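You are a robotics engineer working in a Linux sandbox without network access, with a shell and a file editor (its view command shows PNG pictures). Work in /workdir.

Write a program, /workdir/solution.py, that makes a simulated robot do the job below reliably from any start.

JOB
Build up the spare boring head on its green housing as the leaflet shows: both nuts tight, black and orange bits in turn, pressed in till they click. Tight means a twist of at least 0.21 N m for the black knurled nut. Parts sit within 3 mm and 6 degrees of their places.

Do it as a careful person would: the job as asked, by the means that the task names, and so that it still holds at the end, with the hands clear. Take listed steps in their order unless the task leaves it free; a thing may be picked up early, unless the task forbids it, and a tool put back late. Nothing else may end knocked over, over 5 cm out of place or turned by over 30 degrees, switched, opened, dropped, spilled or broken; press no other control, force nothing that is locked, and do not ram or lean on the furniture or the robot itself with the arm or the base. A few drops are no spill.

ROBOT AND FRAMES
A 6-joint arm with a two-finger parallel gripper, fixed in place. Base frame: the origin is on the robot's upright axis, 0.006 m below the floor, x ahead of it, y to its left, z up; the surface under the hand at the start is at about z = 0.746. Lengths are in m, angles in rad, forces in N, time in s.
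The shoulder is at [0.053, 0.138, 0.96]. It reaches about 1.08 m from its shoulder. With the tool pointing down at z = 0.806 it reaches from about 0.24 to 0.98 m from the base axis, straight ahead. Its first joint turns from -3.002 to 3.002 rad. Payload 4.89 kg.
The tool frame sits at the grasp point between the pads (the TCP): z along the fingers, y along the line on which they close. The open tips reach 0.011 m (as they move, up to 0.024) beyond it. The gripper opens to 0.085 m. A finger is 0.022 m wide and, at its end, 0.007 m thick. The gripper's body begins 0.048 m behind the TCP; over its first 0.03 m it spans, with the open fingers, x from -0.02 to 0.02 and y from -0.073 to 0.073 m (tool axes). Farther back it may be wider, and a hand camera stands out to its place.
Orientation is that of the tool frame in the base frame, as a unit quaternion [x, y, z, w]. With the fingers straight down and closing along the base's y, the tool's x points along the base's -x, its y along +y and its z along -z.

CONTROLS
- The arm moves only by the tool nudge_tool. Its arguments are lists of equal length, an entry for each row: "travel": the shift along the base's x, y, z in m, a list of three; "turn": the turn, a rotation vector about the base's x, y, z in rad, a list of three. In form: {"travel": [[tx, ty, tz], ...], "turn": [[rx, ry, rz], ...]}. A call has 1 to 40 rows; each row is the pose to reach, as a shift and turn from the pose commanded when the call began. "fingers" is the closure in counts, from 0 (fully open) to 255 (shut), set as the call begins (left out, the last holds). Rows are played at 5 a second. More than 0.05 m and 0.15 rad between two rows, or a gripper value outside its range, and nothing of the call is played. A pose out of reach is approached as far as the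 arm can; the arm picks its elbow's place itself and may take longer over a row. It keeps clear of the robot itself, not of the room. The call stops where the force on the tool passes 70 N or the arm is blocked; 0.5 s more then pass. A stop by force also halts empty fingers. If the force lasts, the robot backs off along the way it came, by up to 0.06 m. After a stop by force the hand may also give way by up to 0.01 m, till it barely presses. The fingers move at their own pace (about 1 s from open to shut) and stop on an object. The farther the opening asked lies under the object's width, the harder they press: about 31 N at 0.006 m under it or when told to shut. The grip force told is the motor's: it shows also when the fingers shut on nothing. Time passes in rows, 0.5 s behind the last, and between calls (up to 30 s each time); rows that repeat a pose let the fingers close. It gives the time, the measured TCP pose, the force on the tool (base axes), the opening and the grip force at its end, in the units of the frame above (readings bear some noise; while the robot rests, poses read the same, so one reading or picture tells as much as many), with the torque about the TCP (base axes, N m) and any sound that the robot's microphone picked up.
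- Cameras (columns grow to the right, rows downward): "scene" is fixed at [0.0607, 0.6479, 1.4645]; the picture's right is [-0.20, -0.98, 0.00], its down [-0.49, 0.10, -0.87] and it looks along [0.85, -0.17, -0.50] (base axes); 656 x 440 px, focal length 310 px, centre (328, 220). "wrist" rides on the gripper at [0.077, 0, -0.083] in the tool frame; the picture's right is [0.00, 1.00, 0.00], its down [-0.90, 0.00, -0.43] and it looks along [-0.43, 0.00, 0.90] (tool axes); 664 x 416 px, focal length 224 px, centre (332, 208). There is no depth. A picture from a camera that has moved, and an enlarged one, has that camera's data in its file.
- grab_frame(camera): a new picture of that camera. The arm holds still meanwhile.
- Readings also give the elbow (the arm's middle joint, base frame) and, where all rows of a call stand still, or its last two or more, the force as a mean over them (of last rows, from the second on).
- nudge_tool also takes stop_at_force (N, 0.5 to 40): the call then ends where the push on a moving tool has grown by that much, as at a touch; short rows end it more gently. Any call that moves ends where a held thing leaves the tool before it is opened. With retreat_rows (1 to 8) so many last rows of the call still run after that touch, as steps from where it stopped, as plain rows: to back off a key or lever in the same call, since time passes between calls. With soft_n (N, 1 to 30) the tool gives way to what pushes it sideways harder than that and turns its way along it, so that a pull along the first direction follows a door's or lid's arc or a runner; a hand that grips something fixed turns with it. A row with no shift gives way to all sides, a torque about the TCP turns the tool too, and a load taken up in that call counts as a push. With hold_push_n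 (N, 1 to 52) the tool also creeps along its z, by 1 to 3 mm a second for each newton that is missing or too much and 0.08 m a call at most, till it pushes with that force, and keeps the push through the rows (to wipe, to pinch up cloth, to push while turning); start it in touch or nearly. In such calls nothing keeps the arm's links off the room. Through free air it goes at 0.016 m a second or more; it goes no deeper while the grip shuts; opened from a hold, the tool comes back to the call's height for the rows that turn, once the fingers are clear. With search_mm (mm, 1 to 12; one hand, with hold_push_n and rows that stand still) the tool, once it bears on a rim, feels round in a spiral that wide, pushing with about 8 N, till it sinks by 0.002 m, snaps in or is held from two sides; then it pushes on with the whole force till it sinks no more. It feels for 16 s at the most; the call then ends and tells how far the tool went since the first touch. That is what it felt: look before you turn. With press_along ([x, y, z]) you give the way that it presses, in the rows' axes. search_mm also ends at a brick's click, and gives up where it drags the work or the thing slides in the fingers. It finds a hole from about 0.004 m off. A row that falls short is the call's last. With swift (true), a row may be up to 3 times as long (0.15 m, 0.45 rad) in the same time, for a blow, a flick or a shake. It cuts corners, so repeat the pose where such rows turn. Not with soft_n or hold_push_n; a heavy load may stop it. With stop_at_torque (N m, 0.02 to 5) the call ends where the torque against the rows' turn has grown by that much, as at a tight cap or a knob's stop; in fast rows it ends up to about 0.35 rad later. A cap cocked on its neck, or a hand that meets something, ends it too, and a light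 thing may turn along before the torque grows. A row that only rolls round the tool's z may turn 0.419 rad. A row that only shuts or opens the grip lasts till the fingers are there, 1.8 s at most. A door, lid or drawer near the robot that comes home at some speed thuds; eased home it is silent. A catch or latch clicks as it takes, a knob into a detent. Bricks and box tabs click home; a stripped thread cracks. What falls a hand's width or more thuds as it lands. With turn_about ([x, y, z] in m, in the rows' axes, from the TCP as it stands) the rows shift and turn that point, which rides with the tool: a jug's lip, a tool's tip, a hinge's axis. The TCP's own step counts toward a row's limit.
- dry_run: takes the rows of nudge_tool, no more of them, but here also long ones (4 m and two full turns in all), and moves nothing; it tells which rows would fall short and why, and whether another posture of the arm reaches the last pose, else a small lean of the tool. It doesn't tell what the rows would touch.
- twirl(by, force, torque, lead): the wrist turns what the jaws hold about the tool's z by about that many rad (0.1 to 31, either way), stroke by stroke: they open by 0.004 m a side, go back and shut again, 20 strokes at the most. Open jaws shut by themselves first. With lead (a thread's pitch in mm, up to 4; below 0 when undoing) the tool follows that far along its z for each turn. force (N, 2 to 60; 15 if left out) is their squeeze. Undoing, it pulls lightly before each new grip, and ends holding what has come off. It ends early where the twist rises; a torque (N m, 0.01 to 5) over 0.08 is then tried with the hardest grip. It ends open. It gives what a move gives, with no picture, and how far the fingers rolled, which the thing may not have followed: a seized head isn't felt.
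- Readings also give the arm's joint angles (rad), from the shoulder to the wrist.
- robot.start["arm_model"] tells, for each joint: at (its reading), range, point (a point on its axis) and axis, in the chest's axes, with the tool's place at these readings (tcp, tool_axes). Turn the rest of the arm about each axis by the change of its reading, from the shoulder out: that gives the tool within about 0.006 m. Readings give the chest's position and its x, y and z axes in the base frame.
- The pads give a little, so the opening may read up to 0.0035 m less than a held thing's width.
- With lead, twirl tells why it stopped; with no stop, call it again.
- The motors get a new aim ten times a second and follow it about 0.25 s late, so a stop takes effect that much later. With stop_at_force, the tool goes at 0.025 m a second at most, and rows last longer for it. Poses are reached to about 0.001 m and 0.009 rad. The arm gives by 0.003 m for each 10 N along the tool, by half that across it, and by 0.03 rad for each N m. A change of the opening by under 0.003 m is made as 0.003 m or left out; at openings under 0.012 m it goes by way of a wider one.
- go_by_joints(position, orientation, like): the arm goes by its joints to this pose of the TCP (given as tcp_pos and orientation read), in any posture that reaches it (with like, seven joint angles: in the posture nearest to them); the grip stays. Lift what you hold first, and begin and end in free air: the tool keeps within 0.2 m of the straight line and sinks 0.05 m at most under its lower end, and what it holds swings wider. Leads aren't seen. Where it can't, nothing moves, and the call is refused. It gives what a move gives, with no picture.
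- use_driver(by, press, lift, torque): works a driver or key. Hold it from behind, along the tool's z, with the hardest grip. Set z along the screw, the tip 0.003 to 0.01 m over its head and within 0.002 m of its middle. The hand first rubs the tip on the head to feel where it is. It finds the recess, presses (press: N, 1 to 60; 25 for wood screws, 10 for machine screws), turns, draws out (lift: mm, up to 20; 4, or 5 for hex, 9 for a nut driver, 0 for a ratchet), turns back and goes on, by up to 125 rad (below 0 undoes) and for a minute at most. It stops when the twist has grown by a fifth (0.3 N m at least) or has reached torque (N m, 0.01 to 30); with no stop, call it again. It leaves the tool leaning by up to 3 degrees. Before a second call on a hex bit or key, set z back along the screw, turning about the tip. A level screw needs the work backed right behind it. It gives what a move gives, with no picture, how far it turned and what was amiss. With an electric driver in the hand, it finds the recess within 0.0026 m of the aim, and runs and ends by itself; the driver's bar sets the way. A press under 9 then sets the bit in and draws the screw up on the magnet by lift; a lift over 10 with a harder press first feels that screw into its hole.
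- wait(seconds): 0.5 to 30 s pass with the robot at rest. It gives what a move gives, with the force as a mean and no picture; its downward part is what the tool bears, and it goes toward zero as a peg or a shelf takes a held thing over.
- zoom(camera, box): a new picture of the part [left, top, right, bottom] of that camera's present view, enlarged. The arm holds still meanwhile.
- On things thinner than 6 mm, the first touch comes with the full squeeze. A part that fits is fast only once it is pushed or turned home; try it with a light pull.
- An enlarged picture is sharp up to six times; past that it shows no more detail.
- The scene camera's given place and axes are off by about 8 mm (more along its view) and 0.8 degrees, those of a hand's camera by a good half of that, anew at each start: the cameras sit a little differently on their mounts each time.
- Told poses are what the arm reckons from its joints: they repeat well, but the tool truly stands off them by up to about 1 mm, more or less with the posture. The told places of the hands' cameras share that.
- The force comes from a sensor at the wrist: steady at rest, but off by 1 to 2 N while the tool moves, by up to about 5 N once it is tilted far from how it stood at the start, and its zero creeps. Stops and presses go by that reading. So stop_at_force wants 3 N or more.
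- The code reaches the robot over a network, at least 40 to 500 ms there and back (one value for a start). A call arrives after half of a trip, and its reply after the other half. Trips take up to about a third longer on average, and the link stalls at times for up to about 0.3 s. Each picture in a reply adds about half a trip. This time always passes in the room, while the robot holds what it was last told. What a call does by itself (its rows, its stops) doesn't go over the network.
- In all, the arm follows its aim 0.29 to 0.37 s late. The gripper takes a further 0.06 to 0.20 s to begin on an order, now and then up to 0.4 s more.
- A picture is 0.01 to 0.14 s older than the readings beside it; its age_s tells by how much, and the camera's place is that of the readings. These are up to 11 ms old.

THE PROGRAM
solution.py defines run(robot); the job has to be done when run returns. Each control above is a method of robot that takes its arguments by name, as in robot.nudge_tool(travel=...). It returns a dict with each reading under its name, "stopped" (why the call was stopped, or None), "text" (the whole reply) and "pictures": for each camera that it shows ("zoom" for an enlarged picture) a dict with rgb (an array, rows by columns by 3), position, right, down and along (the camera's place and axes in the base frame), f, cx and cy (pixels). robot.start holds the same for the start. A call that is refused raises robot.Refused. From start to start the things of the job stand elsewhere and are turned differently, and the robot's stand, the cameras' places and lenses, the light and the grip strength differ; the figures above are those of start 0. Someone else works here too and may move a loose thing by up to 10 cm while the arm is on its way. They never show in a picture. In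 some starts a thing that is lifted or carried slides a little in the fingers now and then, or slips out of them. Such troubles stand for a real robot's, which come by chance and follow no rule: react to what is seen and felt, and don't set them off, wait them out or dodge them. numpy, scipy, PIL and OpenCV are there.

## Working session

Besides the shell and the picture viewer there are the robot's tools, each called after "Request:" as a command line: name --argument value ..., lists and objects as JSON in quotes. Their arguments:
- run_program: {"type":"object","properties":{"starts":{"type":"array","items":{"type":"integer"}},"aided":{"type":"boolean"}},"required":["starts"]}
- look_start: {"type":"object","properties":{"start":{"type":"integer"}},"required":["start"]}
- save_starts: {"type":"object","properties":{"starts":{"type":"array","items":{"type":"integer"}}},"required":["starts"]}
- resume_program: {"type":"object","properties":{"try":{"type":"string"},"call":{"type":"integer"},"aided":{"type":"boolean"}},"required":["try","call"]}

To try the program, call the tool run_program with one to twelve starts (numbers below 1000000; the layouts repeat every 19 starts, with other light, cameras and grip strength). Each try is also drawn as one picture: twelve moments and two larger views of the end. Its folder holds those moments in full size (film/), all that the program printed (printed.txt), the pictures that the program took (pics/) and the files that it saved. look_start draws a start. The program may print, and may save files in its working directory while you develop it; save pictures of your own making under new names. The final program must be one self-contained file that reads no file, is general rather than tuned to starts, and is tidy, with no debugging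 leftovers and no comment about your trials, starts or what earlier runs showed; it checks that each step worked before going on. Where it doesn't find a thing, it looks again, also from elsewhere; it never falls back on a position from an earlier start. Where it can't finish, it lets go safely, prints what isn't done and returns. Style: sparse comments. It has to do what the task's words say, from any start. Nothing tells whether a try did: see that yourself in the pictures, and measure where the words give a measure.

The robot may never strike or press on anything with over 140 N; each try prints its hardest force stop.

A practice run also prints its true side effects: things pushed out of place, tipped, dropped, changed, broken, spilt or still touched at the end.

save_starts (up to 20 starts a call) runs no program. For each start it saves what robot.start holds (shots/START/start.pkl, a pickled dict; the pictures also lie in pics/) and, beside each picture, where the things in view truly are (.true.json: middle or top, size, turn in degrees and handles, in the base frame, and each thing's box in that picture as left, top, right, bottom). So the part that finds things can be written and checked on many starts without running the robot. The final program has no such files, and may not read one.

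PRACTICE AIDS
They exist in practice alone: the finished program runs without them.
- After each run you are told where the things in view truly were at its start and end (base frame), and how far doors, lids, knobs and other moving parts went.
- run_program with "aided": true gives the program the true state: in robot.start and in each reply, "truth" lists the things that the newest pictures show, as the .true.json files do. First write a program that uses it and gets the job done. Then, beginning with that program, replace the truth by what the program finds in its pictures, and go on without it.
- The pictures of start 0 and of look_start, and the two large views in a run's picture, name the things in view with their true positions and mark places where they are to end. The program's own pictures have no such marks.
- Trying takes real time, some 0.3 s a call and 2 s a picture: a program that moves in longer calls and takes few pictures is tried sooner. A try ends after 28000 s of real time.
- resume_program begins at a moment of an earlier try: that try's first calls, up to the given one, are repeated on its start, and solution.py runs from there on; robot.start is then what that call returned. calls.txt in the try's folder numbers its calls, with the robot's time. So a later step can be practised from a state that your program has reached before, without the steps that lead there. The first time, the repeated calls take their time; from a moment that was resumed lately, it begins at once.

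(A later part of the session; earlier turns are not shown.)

```bash
cd /workdir; cat src/30_view.py src/35_fit.py
```

```text
class View:
    """A picture with its camera placed in the bench frame."""

    def __init__(self, picture, frame, mount=np.zeros(6)):
        self.picture = picture
        self.rgb = picture["rgb"].astype(np.float32)
        self.f = picture["f"]
        self.centre = np.array([picture["cx"], picture["cy"]]) - 0.5
        left, _, right = np.linalg.svd(np.array([picture[k] for k in ("right", "down", "along")]).T)
        self.told_axes = left @ right
        self.free = np.pad(np.ones(np.array(self.rgb.shape[:2]) - 6, np.float32), 3)
        self.edge_maps = {}
        self.place(frame, mount)

    def place(self, frame, mount):
        turn = spin(-frame[3])
        self.eye = turn @ (self.picture["position"] + self.told_axes @ mount[:3] - frame[:3])
        self.axes = turn @ self.told_axes @ rot(mount[3:])
        return self

    def project(self, points):
        q = (points - self.eye) @ self.axes
        return q[..., :2] / np.maximum(q[..., 2:], 1e-4) * self.f + self.centre

    def rays(self, pixels):
        n = (pixels - self.centre) / self.f
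        return unit(np.concatenate([n, np.ones_like(n[..., :1])], -1)) @ self.axes.T

    def on_level(self, pixels, z):
        rays = self.rays(pixels)
        return self.eye + rays * ((z - self.eye[2]) / rays[..., 2])[..., None]

    def scale(self, point):
        return self.f / max((point - self.eye) @ self.axes[:, 2], 0.02)

    def hide_fingers(self, hand, width):
        for side in (1, -1):
            corners = [[(x, side * y, z) for x in (-half, half) for y in (inner - 0.001, outer + 0.003)]
                       for z, inner, outer, half in finger_sections(width) + (0.001, 0, 0, 0.002)]
            for k in range(len(corners) - 1):
                self.blank(self.free, hand.apply(np.array(corners[k:k + 2])))
        return self

    def without(self, parts):
        """The same view with these parts masked, so that their edges aren't taken for another's."""
        view = copy(self)
        view.free = self.free.copy()
        for part in parts:
            for patch in part.shape.patches:
                self.blank(view.free, part.pose.apply(patch))
        return view

    def blank(self, image, points):
        pixels = np.clip(self.project(points).reshape(-1, 2), -9999, 9999).astype(np.int32)
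        cv2.fillConvexPoly(image, cv2.convexHull(pixels), 0)

    def shows(self, points):
        return self.sample(self.free, points) > 0.5

    @staticmethod
    def read(image, pixels):
        flat = np.clip(pixels.reshape(-1, 2), -9, 9999).astype(np.float32)
        padded = np.pad(flat, ((0, -len(flat) % 256), (0, 0))).reshape(-1, 256, 2)
        values = cv2.remap(image, padded, None, cv2.INTER_LINEAR)
        return values.reshape(-1, *image.shape[2:])[:len(flat)].reshape(pixels.shape[:-1] + image.shape[2:])

    def sample(self, image, points):
        return self.read(image, self.project(points))

    @cached_property
    def log(self):
        return np.log(self.rgb + 12)

    @cached_property
    def grey(self):
        return self.log.mean(2)

    @cached_property
    def chroma(self):
        return blur(self.log[..., ::2] - self.log[..., 1:2], 1.0)

    @cached_property
    def colours(self):
        """How well each pixel fits each of the parts' colours, judged against the grey bench."""
        plain = (np.linalg.norm(self.chroma, axis=2) < 0.2) & (self.free > 0)
        plain &= self.grey >= (np.percentile(self.grey[plain], 70) - 0.6 if plain.any() else 0)
        weight = plain.astype(np.float32) + 1e-3
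        red, blue = np.moveaxis(self.chroma - np.average(self.chroma.reshape(-1, 2), 0, weight.ravel()), 2, 0)
        bench = cv2.blur(self.grey * weight, (181, 181)) / cv2.blur(weight, (181, 181))
        return {"dark": ramp(bench - blur(self.grey, 1), 0.1, 0.6) * ramp(np.hypot(red, blue), 0.3, 0.15) * ramp(red, -0.2, -0.08),
                "bronze": ramp(-blue - 1.3 * red, 0.16, 0.3) * ramp(red, -0.1, -0.03),
                "orange": ramp(red + 0.3 * blue, 0.3, 0.5),
                "holed": ramp(cv2.morphologyEx(self.grey, cv2.MORPH_CLOSE, np.ones((41, 41))) - self.grey, 0.15, 0.5)}

    def edges(self, sigma):
        """Edge directions as doubled angles, of length one on a clear edge and near zero on plain ground."""
        sigma = 1.4 ** max(round(np.log(sigma) / np.log(1.4)), 0)
        if sigma not in self.edge_maps:
            smooth = blur(self.root, sigma)
            dx, dy = (cv2.Sobel(smooth, -1, k, 1 - k, scale=sigma / 8) for k in (1, 0))
            xx, xy, yy = (cv2.transform(a * b, np.ones((1, 3))) for a, b in ((dx, dx), (dx, dy), (dy, dy)))
            floor = 6 * np.median((xx + yy)[::4, ::4]) + 0.01
            self.edge_maps[sigma] = np.dstack([xx - yy, 2 * xy]) / (xx + yy + floor)[..., None]
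        return self.edge_maps[sigma]

    @cached_property
    def root(self):
        return np.sqrt(self.rgb + 8)


def ramp(values, zero, one):
    return np.clip((values - zero) / (one - zero), 0, 1).astype(np.float32)


def blur(image, sigma):
    return cv2.GaussianBlur(image, (0, 0), sigma)


def find_fixture(view, yaws):
    """Matches the green housing between its two wooden racks; gives a score and a frame."""
    cell = 0.006
    x, y, _ = np.moveaxis(grid(span(0.27, cell), span(0.15, cell) - 0.02)[:, :, 0], -1, 0)
    template = np.zeros(x.shape + (2,), np.float32)
    template[(abs(x) < 0.15) & (abs(y) < 0.04)] = -0.36, -0.24
    template[(abs(x) < 0.08) & (abs(y) < 0.016)] = -0.15, -0.1
    template[(abs(x + 0.215) < 0.022) & (abs(y + 0.02) < 0.142)] = 0.24, -0.5
    template[(abs(x - 0.21) < 0.014) & (abs(y + 0.02) < 0.118)] = 0.24, -0.5
    template = blur(template, 1.2)
    cells = grid(span(0.66, cell), span(0.66, cell))[:, :, 0]
    middle = np.array([0.5, 0.25, ROUGH_BENCH_Z + 0.022])
    best = -1.0, None
    for yaw in yaws:
        points = middle + cells @ spin(yaw).T
        plan = view.sample(view.chroma, points)
        plan[::2, ::2] += 0.05
        match = cv2.matchTemplate(plan, template, cv2.TM_CCOEFF_NORMED)
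        i, j = np.unravel_index(match.argmax(), match.shape)
        if match[i, j] > best[0]:
            origin = points[i + x.shape[0] // 2, j + x.shape[1] // 2] + spin(yaw) @ EY * 0.02
            best = match[i, j], np.array([origin[0], origin[1], ROUGH_BENCH_Z, yaw])
    return best


def match_holes(view, holes, radius, shifts, yaws):
    """Shifts and turns a pattern of dark holes onto the picture; gives the moved holes."""
    size = radius * view.scale(holes.mean(0))
    closed = cv2.morphologyEx(blur(view.grey, 0.25 * size), cv2.MORPH_CLOSE,
                              cv2.getStructuringElement(cv2.MORPH_ELLIPSE, (int(3 * size) | 1,) * 2))
    blob = blur(view.grey, 1.3 * size) - blur(view.grey, 0.55 * size)
    dark = np.sqrt(np.clip(np.minimum(blob, closed - blur(view.grey, 0.55 * size)), 0, None))
    best = -1.0, None
    for yaw in yaws:
        moved = (holes - holes.mean(0)) @ spin(yaw).T + holes.mean(0) + shifts.reshape(-1, 1, 3)
        score = view.sample(dark, moved).mean(1)
        if score.max() > best[0]:
            best = score.max(), moved[score.argmax()]
    return best[1]


def fit_hole(view, centre, radius, reach=0.003):
    """The middle of a hole near the given place, or None if no clean rim of that size is there."""
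    spokes = ring(48)
    design = np.c_[spokes[:, :2], np.ones(48)]
    rows, size = np.arange(48), radius
    for half in (reach, 0.0015, 0.001):
        steps = np.linspace(-half, half, 41)
        points = centre + spokes[:, None] * (size + steps)[:, None]
        if not view.shows(points).all():
            return None
        slope = ndimage.gaussian_filter1d(view.sample(view.rgb, points).mean(-1), 2.5, axis=1, order=1)
        peak = np.clip(slope.argmax(1), 1, 39)
        before, top, after = (slope[rows, peak + k] for k in (-1, 0, 1))
        fraction = np.clip(0.5 * (before - after) / np.minimum(before - 2 * top + after, -1e-6), -1, 1)
        offsets = steps[peak] + fraction * half / 20
        weights = np.ones(48)
        for _ in range(8):
            change = np.linalg.lstsq(design * weights[:, None], offsets * weights, rcond=None)[0]
            misfit = offsets - design @ change
            scatter = max(1.5 * np.median(abs(misfit)), 3e-5)
            weights = 1 / (1 + (misfit / scatter / 2) ** 2)
        centre, size = centre + at_height(change, 0), size + change[2]
    return centre if scatter < 0.25 * MM and abs(size - radius) < 0.4 * MM + 0.08 * radius else None


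SLIDING = np.eye(6)[:2]
FREE = np.eye(6)


def seen_outline(shape, pose, view):
    """The outline's points, their pixels and the edges' normals in the picture."""
    points, tangents = shape.outline(pose.local(view.eye))
    points = pose.apply(points)
    pixels = view.project(points)
    along = unit(view.project(points + 1e-4 * tangents @ pose.R.T) - pixels)
    return points, pixels, along[:, ::-1] * (1, -1)


def match(shape, pose, views, grain=0.0003, shifts=np.zeros((1, 3))):
    """How well the outline lies on edges of the pictures (about 1 for a true pose), for each shift."""
    middle = pose.apply(shape.middle)
    total, seen = 0.0, 0.0
    for view in views:
        _, pixels, normals = seen_outline(shape, pose, view)
        nx, ny = normals.T
        centre = view.project(middle)
        growth = 1 / (1 + shifts @ view.axes[:, 2] * view.scale(middle) / view.f)
        moved = view.project(middle + shifts)[:, None] + (pixels - centre) * growth[:, None, None]
        free = view.read(view.free, moved)
        edges = view.read(view.edges(grain * view.scale(middle)), moved)
        total += ((edges[..., 0] * (nx ** 2 - ny ** 2) + edges[..., 1] * 2 * nx * ny) * free).mean(1)
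        seen += free.mean(1)
    return total / np.maximum(seen, 0.6) / shape.clarity


def tint(shape, pose, views):
    """The share of the part's skin that has its colour."""
    total, seen = 0.0, 1e-6
    for view in views:
        points = pose.apply(shape.skin(pose.local(view.eye)))
        free = view.shows(points)
        total, seen = total + view.sample(view.colours[shape.colour], points) @ free, seen + free.sum()
    return total / seen


def refine(shape, pose, views, freedom, reaches=(3, 2, 1.2, 0.8, 0.5, 0.5)):
    """Pulls the outline onto the nearest edges. The rows of freedom are the allowed shifts and turns."""
    steps = np.linspace(-1.5, 1.5, 25)
    twists = freedom * np.repeat([1, 1 / shape.size], 3)
    for reach in reaches:
        middle = pose.apply(shape.middle)
        rows, offsets, weights = [], [], []
        for view in views:
            points, pixels, normals = seen_outline(shape, pose, view)
            scale = view.scale(middle)
            half = max(reach * MM * scale, 2)
            profile = view.read(view.root, pixels[:, None] + normals[:, None] * steps[:, None] * half)
            slope = ndimage.gaussian_filter1d(profile, max(1.0, 6 / half), axis=1, order=1)
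            pull = (slope ** 2).sum(-1) * np.exp(-1.5 * steps ** 2) + 1e-9
            offsets.append(pull ** 2 @ steps / (pull ** 2).sum(1) * half / scale)
            weights.append(view.read(view.free, pixels) * pull.max(1) / (pull.max(1) + 0.01) * reach * MM * scale / half)
            moved = points + 1e-5 * (twists[:, None, :3] + np.cross(twists[:, None, 3:], points - middle))
            rows.append(((view.project(moved) - pixels) * normals).sum(-1).T / scale / 1e-5)
        rows, offsets, weights = map(np.concatenate, (rows, offsets, weights))
        change = np.zeros(len(twists))
        for tolerance in (1.0, 0.5, 0.3, 0.3):
            w = weights / (1 + ((offsets - rows @ change) / (tolerance * reach * MM)) ** 2)
            change = np.linalg.solve(rows.T * w @ rows + 0.02 * np.eye(len(twists)), rows.T @ (w * offsets))
        twist = change @ twists
        R = rot(twist[3:]) @ pose.R
        pose = Pose(middle + twist[:3] - R @ shape.middle, R)
    return pose
```

```bash
cd /workdir; cat src/40_arm.py src/45_world.py
```

```text
def lean_and_yaw(R):
    lean = swing(-UP, R[:, 2])
    upright = rot(-lean) @ R
    return lean, np.arctan2(-upright[1, 0], -upright[0, 0])


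class Arm:
    """Moves the tool in the bench frame and keeps track of the pose last commanded."""

    def __init__(self, robot):
        self.robot = robot
        self.frame = np.zeros(4)
        self.mount = np.zeros(6)
        self.heard = []
        self.take(robot.start, adopt=True)

    def take(self, reply, adopt):
        self.reply = reply
        if reply.get("heard"):
            self.heard.append(str(reply["heard"]))
        if adopt:
            self.aim = np.array(reply["tcp_pos"]), Rotation.from_quat(reply["orientation"]).as_matrix()

    def from_base(self, p, R=np.eye(3)):
        turn = spin(-self.frame[3])
        return Pose(turn @ (p - self.frame[:3]), turn @ R)

    def to_base(self, pose):
        turn = spin(self.frame[3])
        return turn @ pose.p + self.frame[:3], turn @ pose.R

    @property
    def pose(self):
        return self.from_base(*self.aim)

    @property
    def measured(self):
        return self.from_base(self.reply["tcp_pos"], Rotation.from_quat(self.reply["orientation"]).as_matrix())

    @property
    def force(self):
        return spin(-self.frame[3]) @ self.reply.get("mean force", self.reply["ft_force"])

    @property
    def width(self):
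        return self.reply["width"]

    @property
    def shoulder(self):
        return self.from_base(self.reply["chest position"] + 0.06 * EX).p

    def posture(self, pose):
        """Whether the pose is comfortably in reach, the last joint's angle, and points along the wrist."""
        z, shoulder = pose.R[:, 2], self.shoulder
        wrist = pose.p - WRIST_LENGTH * z
        x, y, _ = wrist - shoulder
        pan = np.arctan2(y, x) - np.arcsin(0.134 / max(np.hypot(x, y), 0.134))
        side = np.array([-np.sin(pan), np.cos(pan), 0])
        link = unit(np.cross(z, side))
        knuckle = wrist - 0.1 * link
        forearm = knuckle - 0.134 * side
        roll = np.arctan2(link @ pose.R[:, 1], -link @ pose.R[:, 0])
        reach = np.linalg.norm(forearm - shoulder)
        back = np.arccos(min((reach ** 2 + 0.027) / (0.85 * reach), 1)) - np.arccos((forearm - shoulder)[2] / reach)
        fine = (0.19 < reach < 0.803 and np.hypot(x, y) > 0.25 and abs(z @ side) < 0.9 and abs(roll) < 2.9
                and back < np.interp(wrap(pan + self.frame[3]), *LEAN_BACK))
        return fine, roll, np.array([wrist, wrist - 0.05 * link, knuckle, knuckle - 0.067 * side, forearm])

    def path(self, start, goal, step=0.045):
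        """Rows along a straight line, turning the way that keeps the last joint inside its range."""
        (lean0, yaw0), (lean1, yaw1) = lean_and_yaw(start.R), lean_and_yaw(goal.R)
        wanted = self.posture(start)[1] - self.posture(goal)[1]
        turn = wanted + wrap(yaw1 - yaw0 - wanted)
        count = max(np.linalg.norm(goal.p - start.p) / step, (abs(turn) + np.linalg.norm(lean1 - lean0)) / 0.14, 1)
        return [Pose(start.p + f * (goal.p - start.p), rot(lean0 + f * (lean1 - lean0)) @ tool(yaw0 + f * turn))
                for f in np.linspace(0, 1, int(np.ceil(count)) + 1)[1:]]

    def rows(self, poses):
        travels, turns, turn = [], [], np.zeros(3)
        for p, R in map(self.to_base, poses):
            short = rotvec(R @ self.aim[1].T)
            turn = min((short, short - 2 * np.pi * unit(short)), key=lambda way: np.linalg.norm(way - turn))
            travels.append((p - self.aim[0]).tolist())
            turns.append(turn.tolist())
        return {"travel": travels, "turn": turns}

    def can_follow(self, poses):
        picked = np.unique(np.linspace(0, len(poses) - 1, 40).round().astype(int))
        try:
            return "would fall short" not in self.robot.dry_run(**self.rows([poses[i] for i in picked]))["text"]
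        except self.robot.Refused:
            return False

    def play(self, poses, **options):
        """True if every row was reached."""
        for k in range(0, len(poses), 22):
            chunk = poses[k:k + 22]
            reply = self.robot.nudge_tool(**self.rows(chunk), **options)
            ended = bool(reply["stopped"]) or any(key.startswith("out of reach") for key in reply)
            self.aim = self.to_base(chunk[-1])
            self.take(reply, adopt=ended or "hold_push_n" in options or "soft_n" in options)
            if ended:
                return False
        return True

    def go(self, goal, step=0.045, hold=0, **options):
        return self.play(self.path(self.pose, goal, step) + [goal] * hold, **options)

    def shift(self, by, **options):
        return self.go(self.pose.shifted(by), **options)

    def set_fingers(self, width):
        counts = int(np.clip(round(255 * (1 - width / FULLY_OPEN)), 0, 255))
        for _ in range(3):
            before = self.width
            self.play([self.pose] * 3, fingers=counts)
            if abs(self.width - width) < 0.002 or abs(self.width - before) < 0.001 or self.reply["grasp_force"] > 15:
                break

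    def view(self, camera="wrist", box=None):
        reply = self.robot.zoom(camera=camera, box=box) if box else self.robot.grab_frame(camera=camera)
        picture = next(iter(reply["pictures"].values()))
        if camera == "scene":
            return View(picture, self.frame)
        return View(picture, self.frame, self.mount).hide_fingers(self.measured, self.width)

    def close_up(self, target, radius):
        """An enlarged wrist picture that shows this much round the target."""
        self.play([self.pose])
        start = self.robot.start
        home = Pose(np.array(start["tcp_pos"]), Rotation.from_quat(start["orientation"]).as_matrix())
        lens = View(start["pictures"]["wrist"], np.zeros(4), self.mount)
        target = home.apply(self.measured.local(target))
        size = np.array(lens.rgb.shape[1::-1])
        half = size / 2 * np.clip(2 * radius * lens.scale(target) / size[1], 1 / 5, 1)
        middle = np.clip(lens.project(target), half, size - half)
        return self.view(box=[int(round(c)) for c in (*(middle - half), *(middle + half))])


@dataclass(eq=False)
class Part:
    shape: object
    pose: Pose
    fitted: bool = False
    guessed: bool = False

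    @property
    def middle(self):
        return self.pose.apply(self.shape.middle)


class World:
    """What is known to stand on the bench."""
    SLOPE = np.array([0, np.cos(1.1), np.sin(1.1)])

    def __init__(self):
        self.parts = []
        self.leaflet = Pose(np.array([0, 0.17, 0]))

    def distance(self, points, without=(), limit=0.03):
        """The distance of each point from the nearest thing, up to the limit."""
        flat = points.reshape(-1, 3)
        sheet = self.leaflet.local(flat)
        leaflet = np.max([abs(sheet[:, 0]) - 0.215, sheet @ np.cross(EX, self.SLOPE), sheet[:, 2] - 0.27], 0)
        backdrop = np.minimum(0.42 - flat[:, 1], np.maximum(flat[:, 0] + 0.53, 0.19 - flat[:, 1]))
        nearest = np.minimum(np.minimum(backdrop, leaflet), limit)
        low = np.flatnonzero(flat[:, 2] < 0.15 + limit)
        if len(low):
            near = flat[low]
            least, most = near.min(0) - limit, near.max(0) + limit
            found = [nearest[low]]
            found += [box_distance(near, *block)
                      for block in BLOCKS[np.all((BLOCKS[:, 0] < most) & (BLOCKS[:, 1] > least), 1)]]
            found += [part.shape.distance(part.pose.local(near)) for part in self.parts
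                      if part not in without and box_distance(part.middle, least, most) < 1.2 * part.shape.size]
            nearest[low] = np.min(found, 0)
        return nearest.reshape(points.shape[:-1])

    def has_room(self, shape, pose):
        points = pose.apply(shape.cloud)
        return (points[:, 2].min() > -0.003 and np.percentile(self.distance(points), 35) > -0.002
                and self.distance(pose.apply(shape.core)).min() > -0.001)

    def find_leaflet(self, views):
        """Finds the foot of the leaflet by the step from the grey bench to its warm white."""
        foot = span(0.2, 0.025)[:, None] * EX
        side = np.arange(0.01, 0.1, 0.02)[:, None] * self.SLOPE
        edge = np.concatenate([foot, side - 0.21 * EX, side + 0.21 * EX])
        inward = np.concatenate([self.SLOPE + 0 * foot, EX + 0 * side, -EX + 0 * side]) * 0.003
        places = grid(span(0.18, 0.005), span(0.09, 0.003) + 0.21).reshape(-1, 1, 3)
        views = [view for view in views if view.shows(places).mean() > 0.3]
        best = -np.inf
        for yaw in span(0.3, 0.015):
            R, score = spin(yaw), 0.0
            for view in views:
                paper = view.chroma[..., 0] - view.chroma[..., 1] + 0.3 * cv2.dilate(view.grey, None)
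                inside, outside = (places + (edge + k * inward) @ R.T for k in (1, -1))
                step = np.clip(view.sample(paper, inside) - view.sample(paper, outside), -0.12, 0.12)
                score += (step * view.shows(inside) * view.shows(outside)).sum(1)
            if np.max(score) > best:
                best, self.leaflet = np.max(score), Pose(places[np.argmax(score), 0], R)

    def spots(self, colour, views, count):
        """Places in free space at which the pictures agree on a patch of this colour."""
        low, high = WORK_AREA
        points = grid(np.arange(low[0], high[0], 0.004), np.arange(low[1], high[1], 0.004), (0.014, 0.03, 0.05, 0.07, 0.095))
        total, seen = np.zeros((2,) + points.shape[:3])
        for view in views:
            scale = view.f / view.eye[2]
            unexplained = view.colours[colour] * view.without(self.parts).free
            view.blank(unexplained, self.leaflet.apply(np.array(
                [x * EX + s * self.SLOPE for x in (-0.21, 0.21) for s in (0.035, 0.2)])))
            patch = blur(unexplained, 0.006 * scale) - 0.7 * blur(unexplained, 0.016 * scale)
            free = view.shows(points)
            total += np.sqrt(np.clip(view.sample(patch, points), 0, None)) * free
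            seen += free
        value = total / (seen + 0.3) * (seen > 1)
        value[value > 0.15] *= self.distance(points[value > 0.15]) > 0.005
        level, value = value.argmax(2), value.max(2)
        i, j = np.nonzero((value == ndimage.maximum_filter(value, 7)) & (value > 0.15))
        return points[i, j, level[i, j]][np.argsort(-value[i, j])[:count]]


def best_views(views, point, count=4):
    showing = [view for view in views if view.shows(point + ring(8) * 0.01).mean() > 0.6]
    return sorted(showing, key=lambda view: -view.scale(point))[:count]


def rate(shape, pose, views):
    """The match of the outline, cut down where a part that isn't bare metal lacks its colour."""
    colour = 1 if shape in (SPINDLE, COVER) else min(0.3 + 1.5 * tint(shape, pose, views), 1)
    return match(shape, pose, views, 0.0005 if shape is SPINDLE else 0.0003)[0] * colour


def fit_standing(shape, views, foot, reach, R=np.eye(3)):
    shifts = grid(span(reach, 0.002), span(reach, 0.002)).reshape(-1, 3)
    pose = Pose(foot + shifts[match(shape, Pose(foot, R), views, 0.0008, shifts).argmax()], R)
    pose = refine(shape, pose, views, FREE[[0, 1, 5]] if shape is COVER else SLIDING, (2, 1.2, 0.8, 0.5))
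    return rate(shape, pose, views), pose


def fit_anyhow(shape, views, spot, world):
    """Tries the part in every direction round the spot."""
    shifts = grid(span(0.0105, 0.0035), span(0.0105, 0.0035), span(0.016, 0.008)).reshape(-1, 3)
    guesses = []
    for R in shape.attitudes:
        pose = Pose(spot - R @ shape.middle, R)
        pose = pose.shifted(UP * max(0.016 - pose.apply(shape.cloud)[:, 2].min(), 0))
        scores = match(shape, pose, views, 0.0017, shifts)
        guesses.append((scores.max(), pose.shifted(shifts[scores.argmax()])))
    fits = [polish(shape, refine(shape, pose, views, FREE, (4, 3, 3, 2, 2, 1.2)), views)
            for _, pose in sorted(guesses, key=first)[-8:]]
    return max(((score * world.has_room(shape, pose), pose) for score, pose in fits), key=first)


def polish(shape, pose, views):
    """Frees a nearly right pose from highlights, which pull harder than a faint outline."""
    shifts = grid(span(0.0032, 0.0008), span(0.0032, 0.0008), span(0.0045, 0.0015)).reshape(-1, 3)
    for _ in range(2):
        pose = pose.shifted(shifts[match(shape, pose, views, shifts=shifts).argmax()])
        pose = refine(shape, pose, views, FREE, (0.8, 0.8, 0.5, 0.5))
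    return rate(shape, pose, views), pose
```

```bash
cd /workdir; cat src/50_hand.py
```

```text
def crowding(clearance):
    return np.inf if clearance < 0.001 else 1.5 * max(1 - clearance / 0.009, 0) ** 2


def next_rest(shape, lean):
    """The best way in which a part held at this lean can be set down: 0 upright, 1 lying, 2 upside down."""
    return np.argmax(abs(lean - shape.rests) < MOST_SLANT + 0.05)


@lru_cache(maxsize=None)
def round_holds(shape):
    """Ways to hold a turned part across its gripped cylinder, in the part's frame, and the pads' lines of contact."""
    line = np.arange(*shape.grip[1:], MM)[:, None] * UP
    tip = tip_length(shape.width)
    shut_hand = hand_cloud(round(shape.width / MM) + 3)
    holds = []
    for lean in span(np.pi, np.pi / 24)[1:]:
        corner = 0.011 * (abs(np.cos(lean)) + abs(np.sin(lean)))
        usual = np.interp(abs(lean), (1.0, 2.1), (shape.tips + corner, shape.grip[2] - 0.002 - corner))
        R, rest = tool(0, lean), next_rest(shape, abs(lean) + 0.05)
        effort = 0.7 * rest + 0.25 * (abs(lean) > shape.lean) + 0.5 * (abs(lean) - shape.rests[rest]) ** 2
        for deeper, outward in product((0, 0.003, 0.006, -0.004, -0.008), np.arange(0, 0.01, 0.0015)):
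            hand = Pose(UP * (usual - deeper) + EX * np.sign(lean) * outward + R[:, 2] * (0.011 - tip), R)
            x, _, z = hand.local(line).T
            contact = hand.local(line)[(abs(x) < 0.011) & (z < tip) & (z > tip - 0.037)]
            if len(contact) >= 5 and shape.distance(hand.apply(shut_hand)).min() > 0.001:
                cost = effort + 15 * abs(deeper) + 5 * outward + 2 / min(len(contact), 16)
                holds += [(cost, rest, spin(yaw) @ hand.p, spin(yaw) @ R, np.linspace(contact[0], contact[-1], 5))
                          for yaw in span(np.pi, np.pi / 18)[1:]]
    return [np.array(column) for column in zip(*holds)]


def round_grasps(shape, pose, worst_rest=2):
    """Hand poses that take a turned part as it lies, cheapest first: (cost, pose)."""
    axis, tip = pose.R[:, 2], tip_length(shape.width)
    part = Pose(pose.p, spin(np.arctan2(axis[1], axis[0])) @ rot(EY * pose.tilt))
    costs, rests, ps, Rs, contacts = round_holds(shape)
    ps, Rs = part.apply(ps), part.R @ Rs
    gx, gy, gz = -Rs[:, 2].T
    slant = np.arccos(np.clip(gz, -1, 1))
    x, _, z = contacts.T
    depth = np.minimum((tip - z) / np.maximum(gz, 1e-6), (0.011 - x * np.sign(gx)) / (abs(gx) + 1e-6)).max(0)
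    costs = costs + 0.5 * slant ** 2 + 2 * gy ** 2 + 1.5 * np.clip(1 - depth / 0.01, 0, 1) ** 2
    lowest = ps[:, 2] - tip * gz - 0.011 * abs(gx) - (shape.width / 2 + 0.01) * abs(gy)
    usable = np.flatnonzero((slant < MOST_SLANT) & (lowest > 0.0005) & (rests <= worst_rest))
    return ((costs[k], Pose(ps[k], Rs[k])) for k in usable[np.argsort(costs[usable])])


def cover_grasps(pose):
    return sorted(((15 * abs(along) + 50 * tips, pose @ Pose(EX * along + UP * (tips + tip_length(COVER.width)), tool(yaw)))
                   for along, tips, yaw in product(span(0.04, 0.01), (0.0025, 0.0045), (0, np.pi))), key=first)


class Load:
    """A held part, and how its edges looked from the wrist when it was gripped."""

    def __init__(self, arm, part):
        self.arm, self.shape = arm, part.shape
        grip = arm.measured.inverse() @ part.pose
        R = rot(EY * np.arctan2(grip.R[0, 2], grip.R[2, 2]))
        held = UP * self.shape.grip[1:].mean()
        self.grip = Pose(grip.apply(held) * (1, 0, 1) - R @ held, R)
        self.target = self.grip.apply(self.shape.middle)
        self.first_down = -arm.measured.R[2]

        view, pose = self.view(), self.pose
        edges = view.edges(1.4)
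        rows, columns = np.nonzero((np.linalg.norm(edges, axis=2) * view.free > 0.6)[::2, ::2])
        rays = view.rays(2.0 * np.c_[columns, rows]) @ pose.R
        points = pose.local(view.eye) + 0 * rays
        for _ in range(25):
            gaps = self.shape.distance(points) - 0.0007
            points += rays * gaps[:, None]
        hits = np.flatnonzero(gaps < 0.0002)
        hits = hits[::1 + len(hits) // 1000]
        self.marks, self.edges = points[hits], edges[2 * rows[hits], 2 * columns[hits]]

    @property
    def pose(self):
        return self.arm.measured @ self.grip

    @property
    def lean(self):
        return np.pi - self.grip.tilt

    def view(self):
        return self.arm.close_up(self.arm.measured.apply(self.target), min(self.shape.size + 0.014, 0.075))

    def check(self):
        self.arm.play([self.arm.pose] * 2)
        if not -0.0045 < self.arm.width - self.shape.width < 0.0025:
            raise Mishap(f"the {self.shape.name} isn't properly in the fingers")

    def likeness(self):
        """How well the marks match a new picture if the part has sunk and swung between the pads: (score, grip)."""
        view, hand = self.view(), self.arm.measured
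        pads = UP * (tip_length(self.shape.width) - 0.008)
        sinks = np.concatenate([(span(0.012, 0.0003) + 0.009)[:, None] * down for down in (self.first_down, -hand.R[2])])

        def best(grip, shifts):
            points = hand.apply(grip.apply(self.marks) + shifts[:, None])
            scores = (view.sample(view.edges(1.4), points) * self.edges).sum((1, 2)) / ((self.edges ** 2).sum() + 1)
            return scores.max(), grip.shifted(shifts[scores.argmax()])

        moved = []
        for step in range(-15, 16):
            R = rot(EY * step * 0.0007 / self.shape.size)
            score, grip = best(Pose(pads - R @ pads, R) @ self.grip, sinks)
            moved.append((score - 0.008 * abs(step), grip))
        return best(self.grip, span(0.0006, 0.0003)[:, None] * UP), max(moved, key=first)

    def has_slid(self):
        self.check()
        (still, _), (moved, grip) = self.likeness()
        slid = moved > max(still + 0.06, 0.2)
        if slid:
            self.grip = grip
        return slid


class Hand:
    """Carries parts about without touching anything else."""

    def __init__(self, arm, world):
        self.arm, self.world = arm, world
        self.load = self.opening = None

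    def cloud(self, opening=None):
        points = hand_cloud(round((opening or self.arm.width) / MM))
        if self.load and not opening:
            return np.concatenate([points, self.load.grip.apply(self.load.shape.cloud)])
        return points

    def clearance(self, poses, opening=None, without=()):
        """With an opening given, only the bare hand counts."""
        cloud = self.cloud(opening)
        points = np.array([pose.apply(cloud) for pose in poses])
        wrist = np.array([self.arm.posture(pose)[2] for pose in poses])
        return min(self.world.distance(points, without).min(), 6 * (points[..., 2].min() - 0.001),
                   min(self.world.distance(wrist, limit=0.1).min(), wrist[..., 2].min()) - WRIST_RADIUS)

    def raised(self, pose, floor):
        return pose.shifted(UP * max(floor - pose.apply(self.cloud())[:, 2].min(), 0))

    def route(self, goal, detour):
        """The legs of the lowest clear way up, across and down to the goal, or None."""
        arm = self.arm
        for floor in (TRAVEL_FLOOR, 0.092, 0.108, 0.13, 0.165, 0.21, 0.28):
            stops = [arm.pose, self.raised(arm.pose, floor), self.raised(goal, floor), goal]
            across = arm.path(*stops[1:3], step=0.015)
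            if detour:
                halfway = across[len(across) // 2]
                stops.insert(2, halfway.shifted(detour * unit(at_height(halfway.p - arm.shoulder, 0))))
                across = arm.path(*stops[1:3], step=0.015) + arm.path(*stops[2:4], step=0.015)
            if all(self.clearance(across[k:k + 4]) > (0.015 if self.load else 0.008) for k in range(0, len(across), 4)):
                return [arm.path(a, b, 0.03 if self.load else 0.045) for a, b in zip(stops, stops[1:])
                        if not (np.allclose(a.p, b.p) and np.allclose(a.R, b.R))]
        return None

    def travel(self, goal, onward=None):
        """Goes to the goal; False, with no move, if there is no clear way there and on to the onward pose."""
        for detour in (0, -0.12, 0.12):
            legs = self.route(goal, detour)
            if legs is not None and self.arm.can_follow(sum(legs, []) + self.arm.path(goal, onward or goal)):
                for leg in legs:
                    self.follow(leg)
                return True
        return False

    def follow(self, poses, **options):
        if not self.arm.play(poses, **options):
            if self.load:
                self.load.check()
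            raise Mishap("the arm was stopped on its way")

    def rise(self, floor=TRAVEL_FLOOR):
        self.arm.go(self.raised(self.arm.pose, floor), step=0.03)

    def settle(self, goal, point):
        """Comes down to the goal, taking out the sideways error at a point that rides with the tool.

        The shoulder moves in coarse steps, so the wrist makes the corrections.
        """
        aim = goal
        for k in range(4):
            self.follow(self.arm.path(self.arm.pose, aim.shifted(UP * 0.0015 * (3 - k)), 0.01))
            error = at_height(goal.apply(point) - self.arm.measured.apply(point), 0) / (k + 1)
            lever = aim.R @ (point + WRIST_LENGTH * UP)
            R = rot(swing(unit(lever), unit(lever + error))) @ aim.R
            aim = Pose(aim.apply(point) + error - R @ point, R)

    def ranked(self, options, width, without=()):
        """Of the sorted (cost, hand pose) options, distinct ones that are clear and in reach: (pose, opening)."""
        arm, waiting, given = self.arm, [], []
        roll_now = arm.posture(arm.pose)[1]

        def due(limit):
            while waiting and waiting[0][0] <= limit:
                _, _, pose, opening = heappop(waiting)
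                if not any(np.allclose(pose.p, p, atol=0.02) and np.allclose(pose.R, R, atol=0.2) for p, R in given):
                    given.append(pose)
                    yield pose, opening

        for k, (cost, pose) in enumerate(islice(options, 6000)):
            yield from due(cost + 0.0001 * k)
            fine, roll, _ = arm.posture(pose)
            if not (fine and arm.posture(pose.shifted(UP * 0.085))[0]):
                continue
            cost += 0.01 * abs(roll - roll_now) + 0.03 * max(abs(roll) - 1.7, 0)
            extra, opening = min((extra + crowding(self.clearance([pose], width + spare, without)), width + spare)
                                 for extra, spare in ((0, 0.012), (0.15, 0.006)))
            way_in = [pose.shifted(UP * z) for z in (0.008, 0.016, 0.028, 0.045)]
            if extra < np.inf and self.clearance(way_in, opening) > 0.001:
                heappush(waiting, (cost + extra, k, pose, opening))
        yield from due(np.inf)

    def grasps(self, part):
        options = cover_grasps(part.pose) if part.shape is COVER else round_grasps(part.shape, part.pose)
        return self.ranked(options, part.shape.width, without=[part])

    def puts(self, places):
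        """Hand poses that put the load at one of the places, turned any way about the upright."""
        yaws = (0, np.pi) if self.load.shape is COVER else span(np.pi, np.pi / 12)[1:]
        options = [(0.03 * k, Pose(place.p, spin(yaw) @ place.R) @ self.load.grip.inverse())
                   for k, place in enumerate(places) for yaw in yaws]
        return self.ranked(options, self.load.shape.width)

    def take(self, part, grasp):
        arm = self.arm
        self.settle(Pose(at_height(grasp.p, arm.pose.p[2] - 0.008), grasp.R), np.zeros(3))
        self.world.parts.remove(part)
        self.follow(arm.path(arm.pose, arm.pose.shifted(UP * (grasp.p - arm.measured.p)), 0.01), stop_at_force=8)
        arm.set_fingers(0)
        self.load = Load(arm, part)
        self.load.check()

    def bring(self, places, entry, accept=lambda pose: True):
        """Carries the load to just over where it first meets one of the places; False if there is no way."""
        for _ in range(4):
            puts = (put for put in self.puts(places) if accept(put[0] @ self.load.grip))
            for goal, self.opening in islice(puts, 20):
                if self.travel(goal.shifted(UP * (entry + 0.02)), goal):
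                    break
            else:
                return False
            if not self.load.has_slid():
                self.settle(goal.shifted(UP * (entry + 0.006)), self.load.grip.p)
                return True
        return False

    def lower(self, level, force=6):
        """Goes straight down till the load bears; gives its height over the level."""
        self.arm.shift(UP * (level - 0.001 - force / 2000 - self.load.pose.p[2]), step=0.004, stop_at_force=force)
        self.load.check()
        return self.load.pose.p[2] - level

    def insert(self, level, short=0.0025):
        """Lowers the load into its place, feeling round for the way in where it sticks."""
        arm = self.arm
        for width in (0, 2, 5):
            if width:
                arm.play([arm.pose] * 2, hold_push_n=8, search_mm=width, press_along=[0, 0, -1])
                arm.shift(UP * 0.001)
            if self.lower(level) > short:
                self.load.has_slid()
            if self.load.pose.p[2] - level < short:
                return True
        return False

    def release(self):
        """Lets go of the load where it is."""
        part = Part(self.load.shape, self.load.pose, guessed=True)
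        self.arm.set_fingers(self.opening)
        self.load = None
        self.world.parts.append(part)
        return part

    def free_spots(self):
        spots = grid(np.arange(-0.4, 0.31, 0.035), np.arange(-0.15, 0.17, 0.035)).reshape(-1, 3)
        room = self.world.distance(spots + UP * 0.008, limit=0.1)
        cost = (-8 * room + 0.5 * flat_distance(spots, self.arm.pose.p)
                + 5 * np.clip(abs(flat_distance(spots, self.arm.shoulder) - 0.62) - 0.16, 0, None))
        return spots[room > 0.03][np.argsort(cost[room > 0.03])[:25]]

    def free_holes(self):
        feet = [foot for foot in RACK_FEET if self.world.distance(foot + UP * 0.04) > 0.0165
                and self.arm.posture(Pose(foot + UP * 0.16, tool(np.pi / 2)))[0]]
        return sorted(feet, key=lambda foot: flat_distance(foot, self.arm.pose.p))

    def lay_down(self, rest, improving):
        """Sets the load on the bench; if improving, only where the next grasp can bring it nearer to upright."""
        shape = self.load.shape
        R = min((rot(EY * shape.rests[rest]) @ spin(turn) for turn in (0, np.pi)),
                key=lambda R: (R @ self.load.grip.R.T)[2, 2])
        level = -(shape.cloud @ R[2]).min()

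        def can_be_improved(pose):
            grasps = islice(round_grasps(shape, pose.shifted(-UP * 0.005), rest - 1), 4)
            return any(self.arm.posture(grasp)[0] and self.arm.posture(grasp.shifted(UP * 0.1))[0]
                       and self.clearance([grasp.shifted(UP * 0.003)], shape.width + 0.012) > 0.012 for _, grasp in grasps)

        places = [Pose(at_height(spot, level + 0.005), R) for spot in self.free_spots()]
        if not self.bring(places, 0, lambda pose: self.world.distance(pose.apply(shape.cloud)).min() > 0.012
                          and (not improving or can_be_improved(pose))):
            return False
        self.lower(level - 0.003, force=4)
        return True

    def park(self):
        """Sets the load down so that it can be taken better: as near to upright as the hand can slant."""
        shape = self.load.shape
        if shape is COVER:
            down = self.bring([Pose(RAILS)], 0.004) and self.lower(RAILS[2]) < 0.02
        else:
            rest = next_rest(shape, self.load.lean)
            if shape in (NUT, BUSH):
                down = rest == 0 and self.lay_down(0, False)
            else:
                down = rest == 0 and self.bring(list(map(Pose, self.free_holes())), 0.018) and self.insert(RACK_FEET[0, 2], 0.008)
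            down = down or self.lay_down(max(rest, 1), True) or self.lay_down(max(rest, 1), False)
        if not down:
            raise GiveUp(f"there is no place to set the {shape.name} down")
        part = self.release()
        self.rise()
        return part
```

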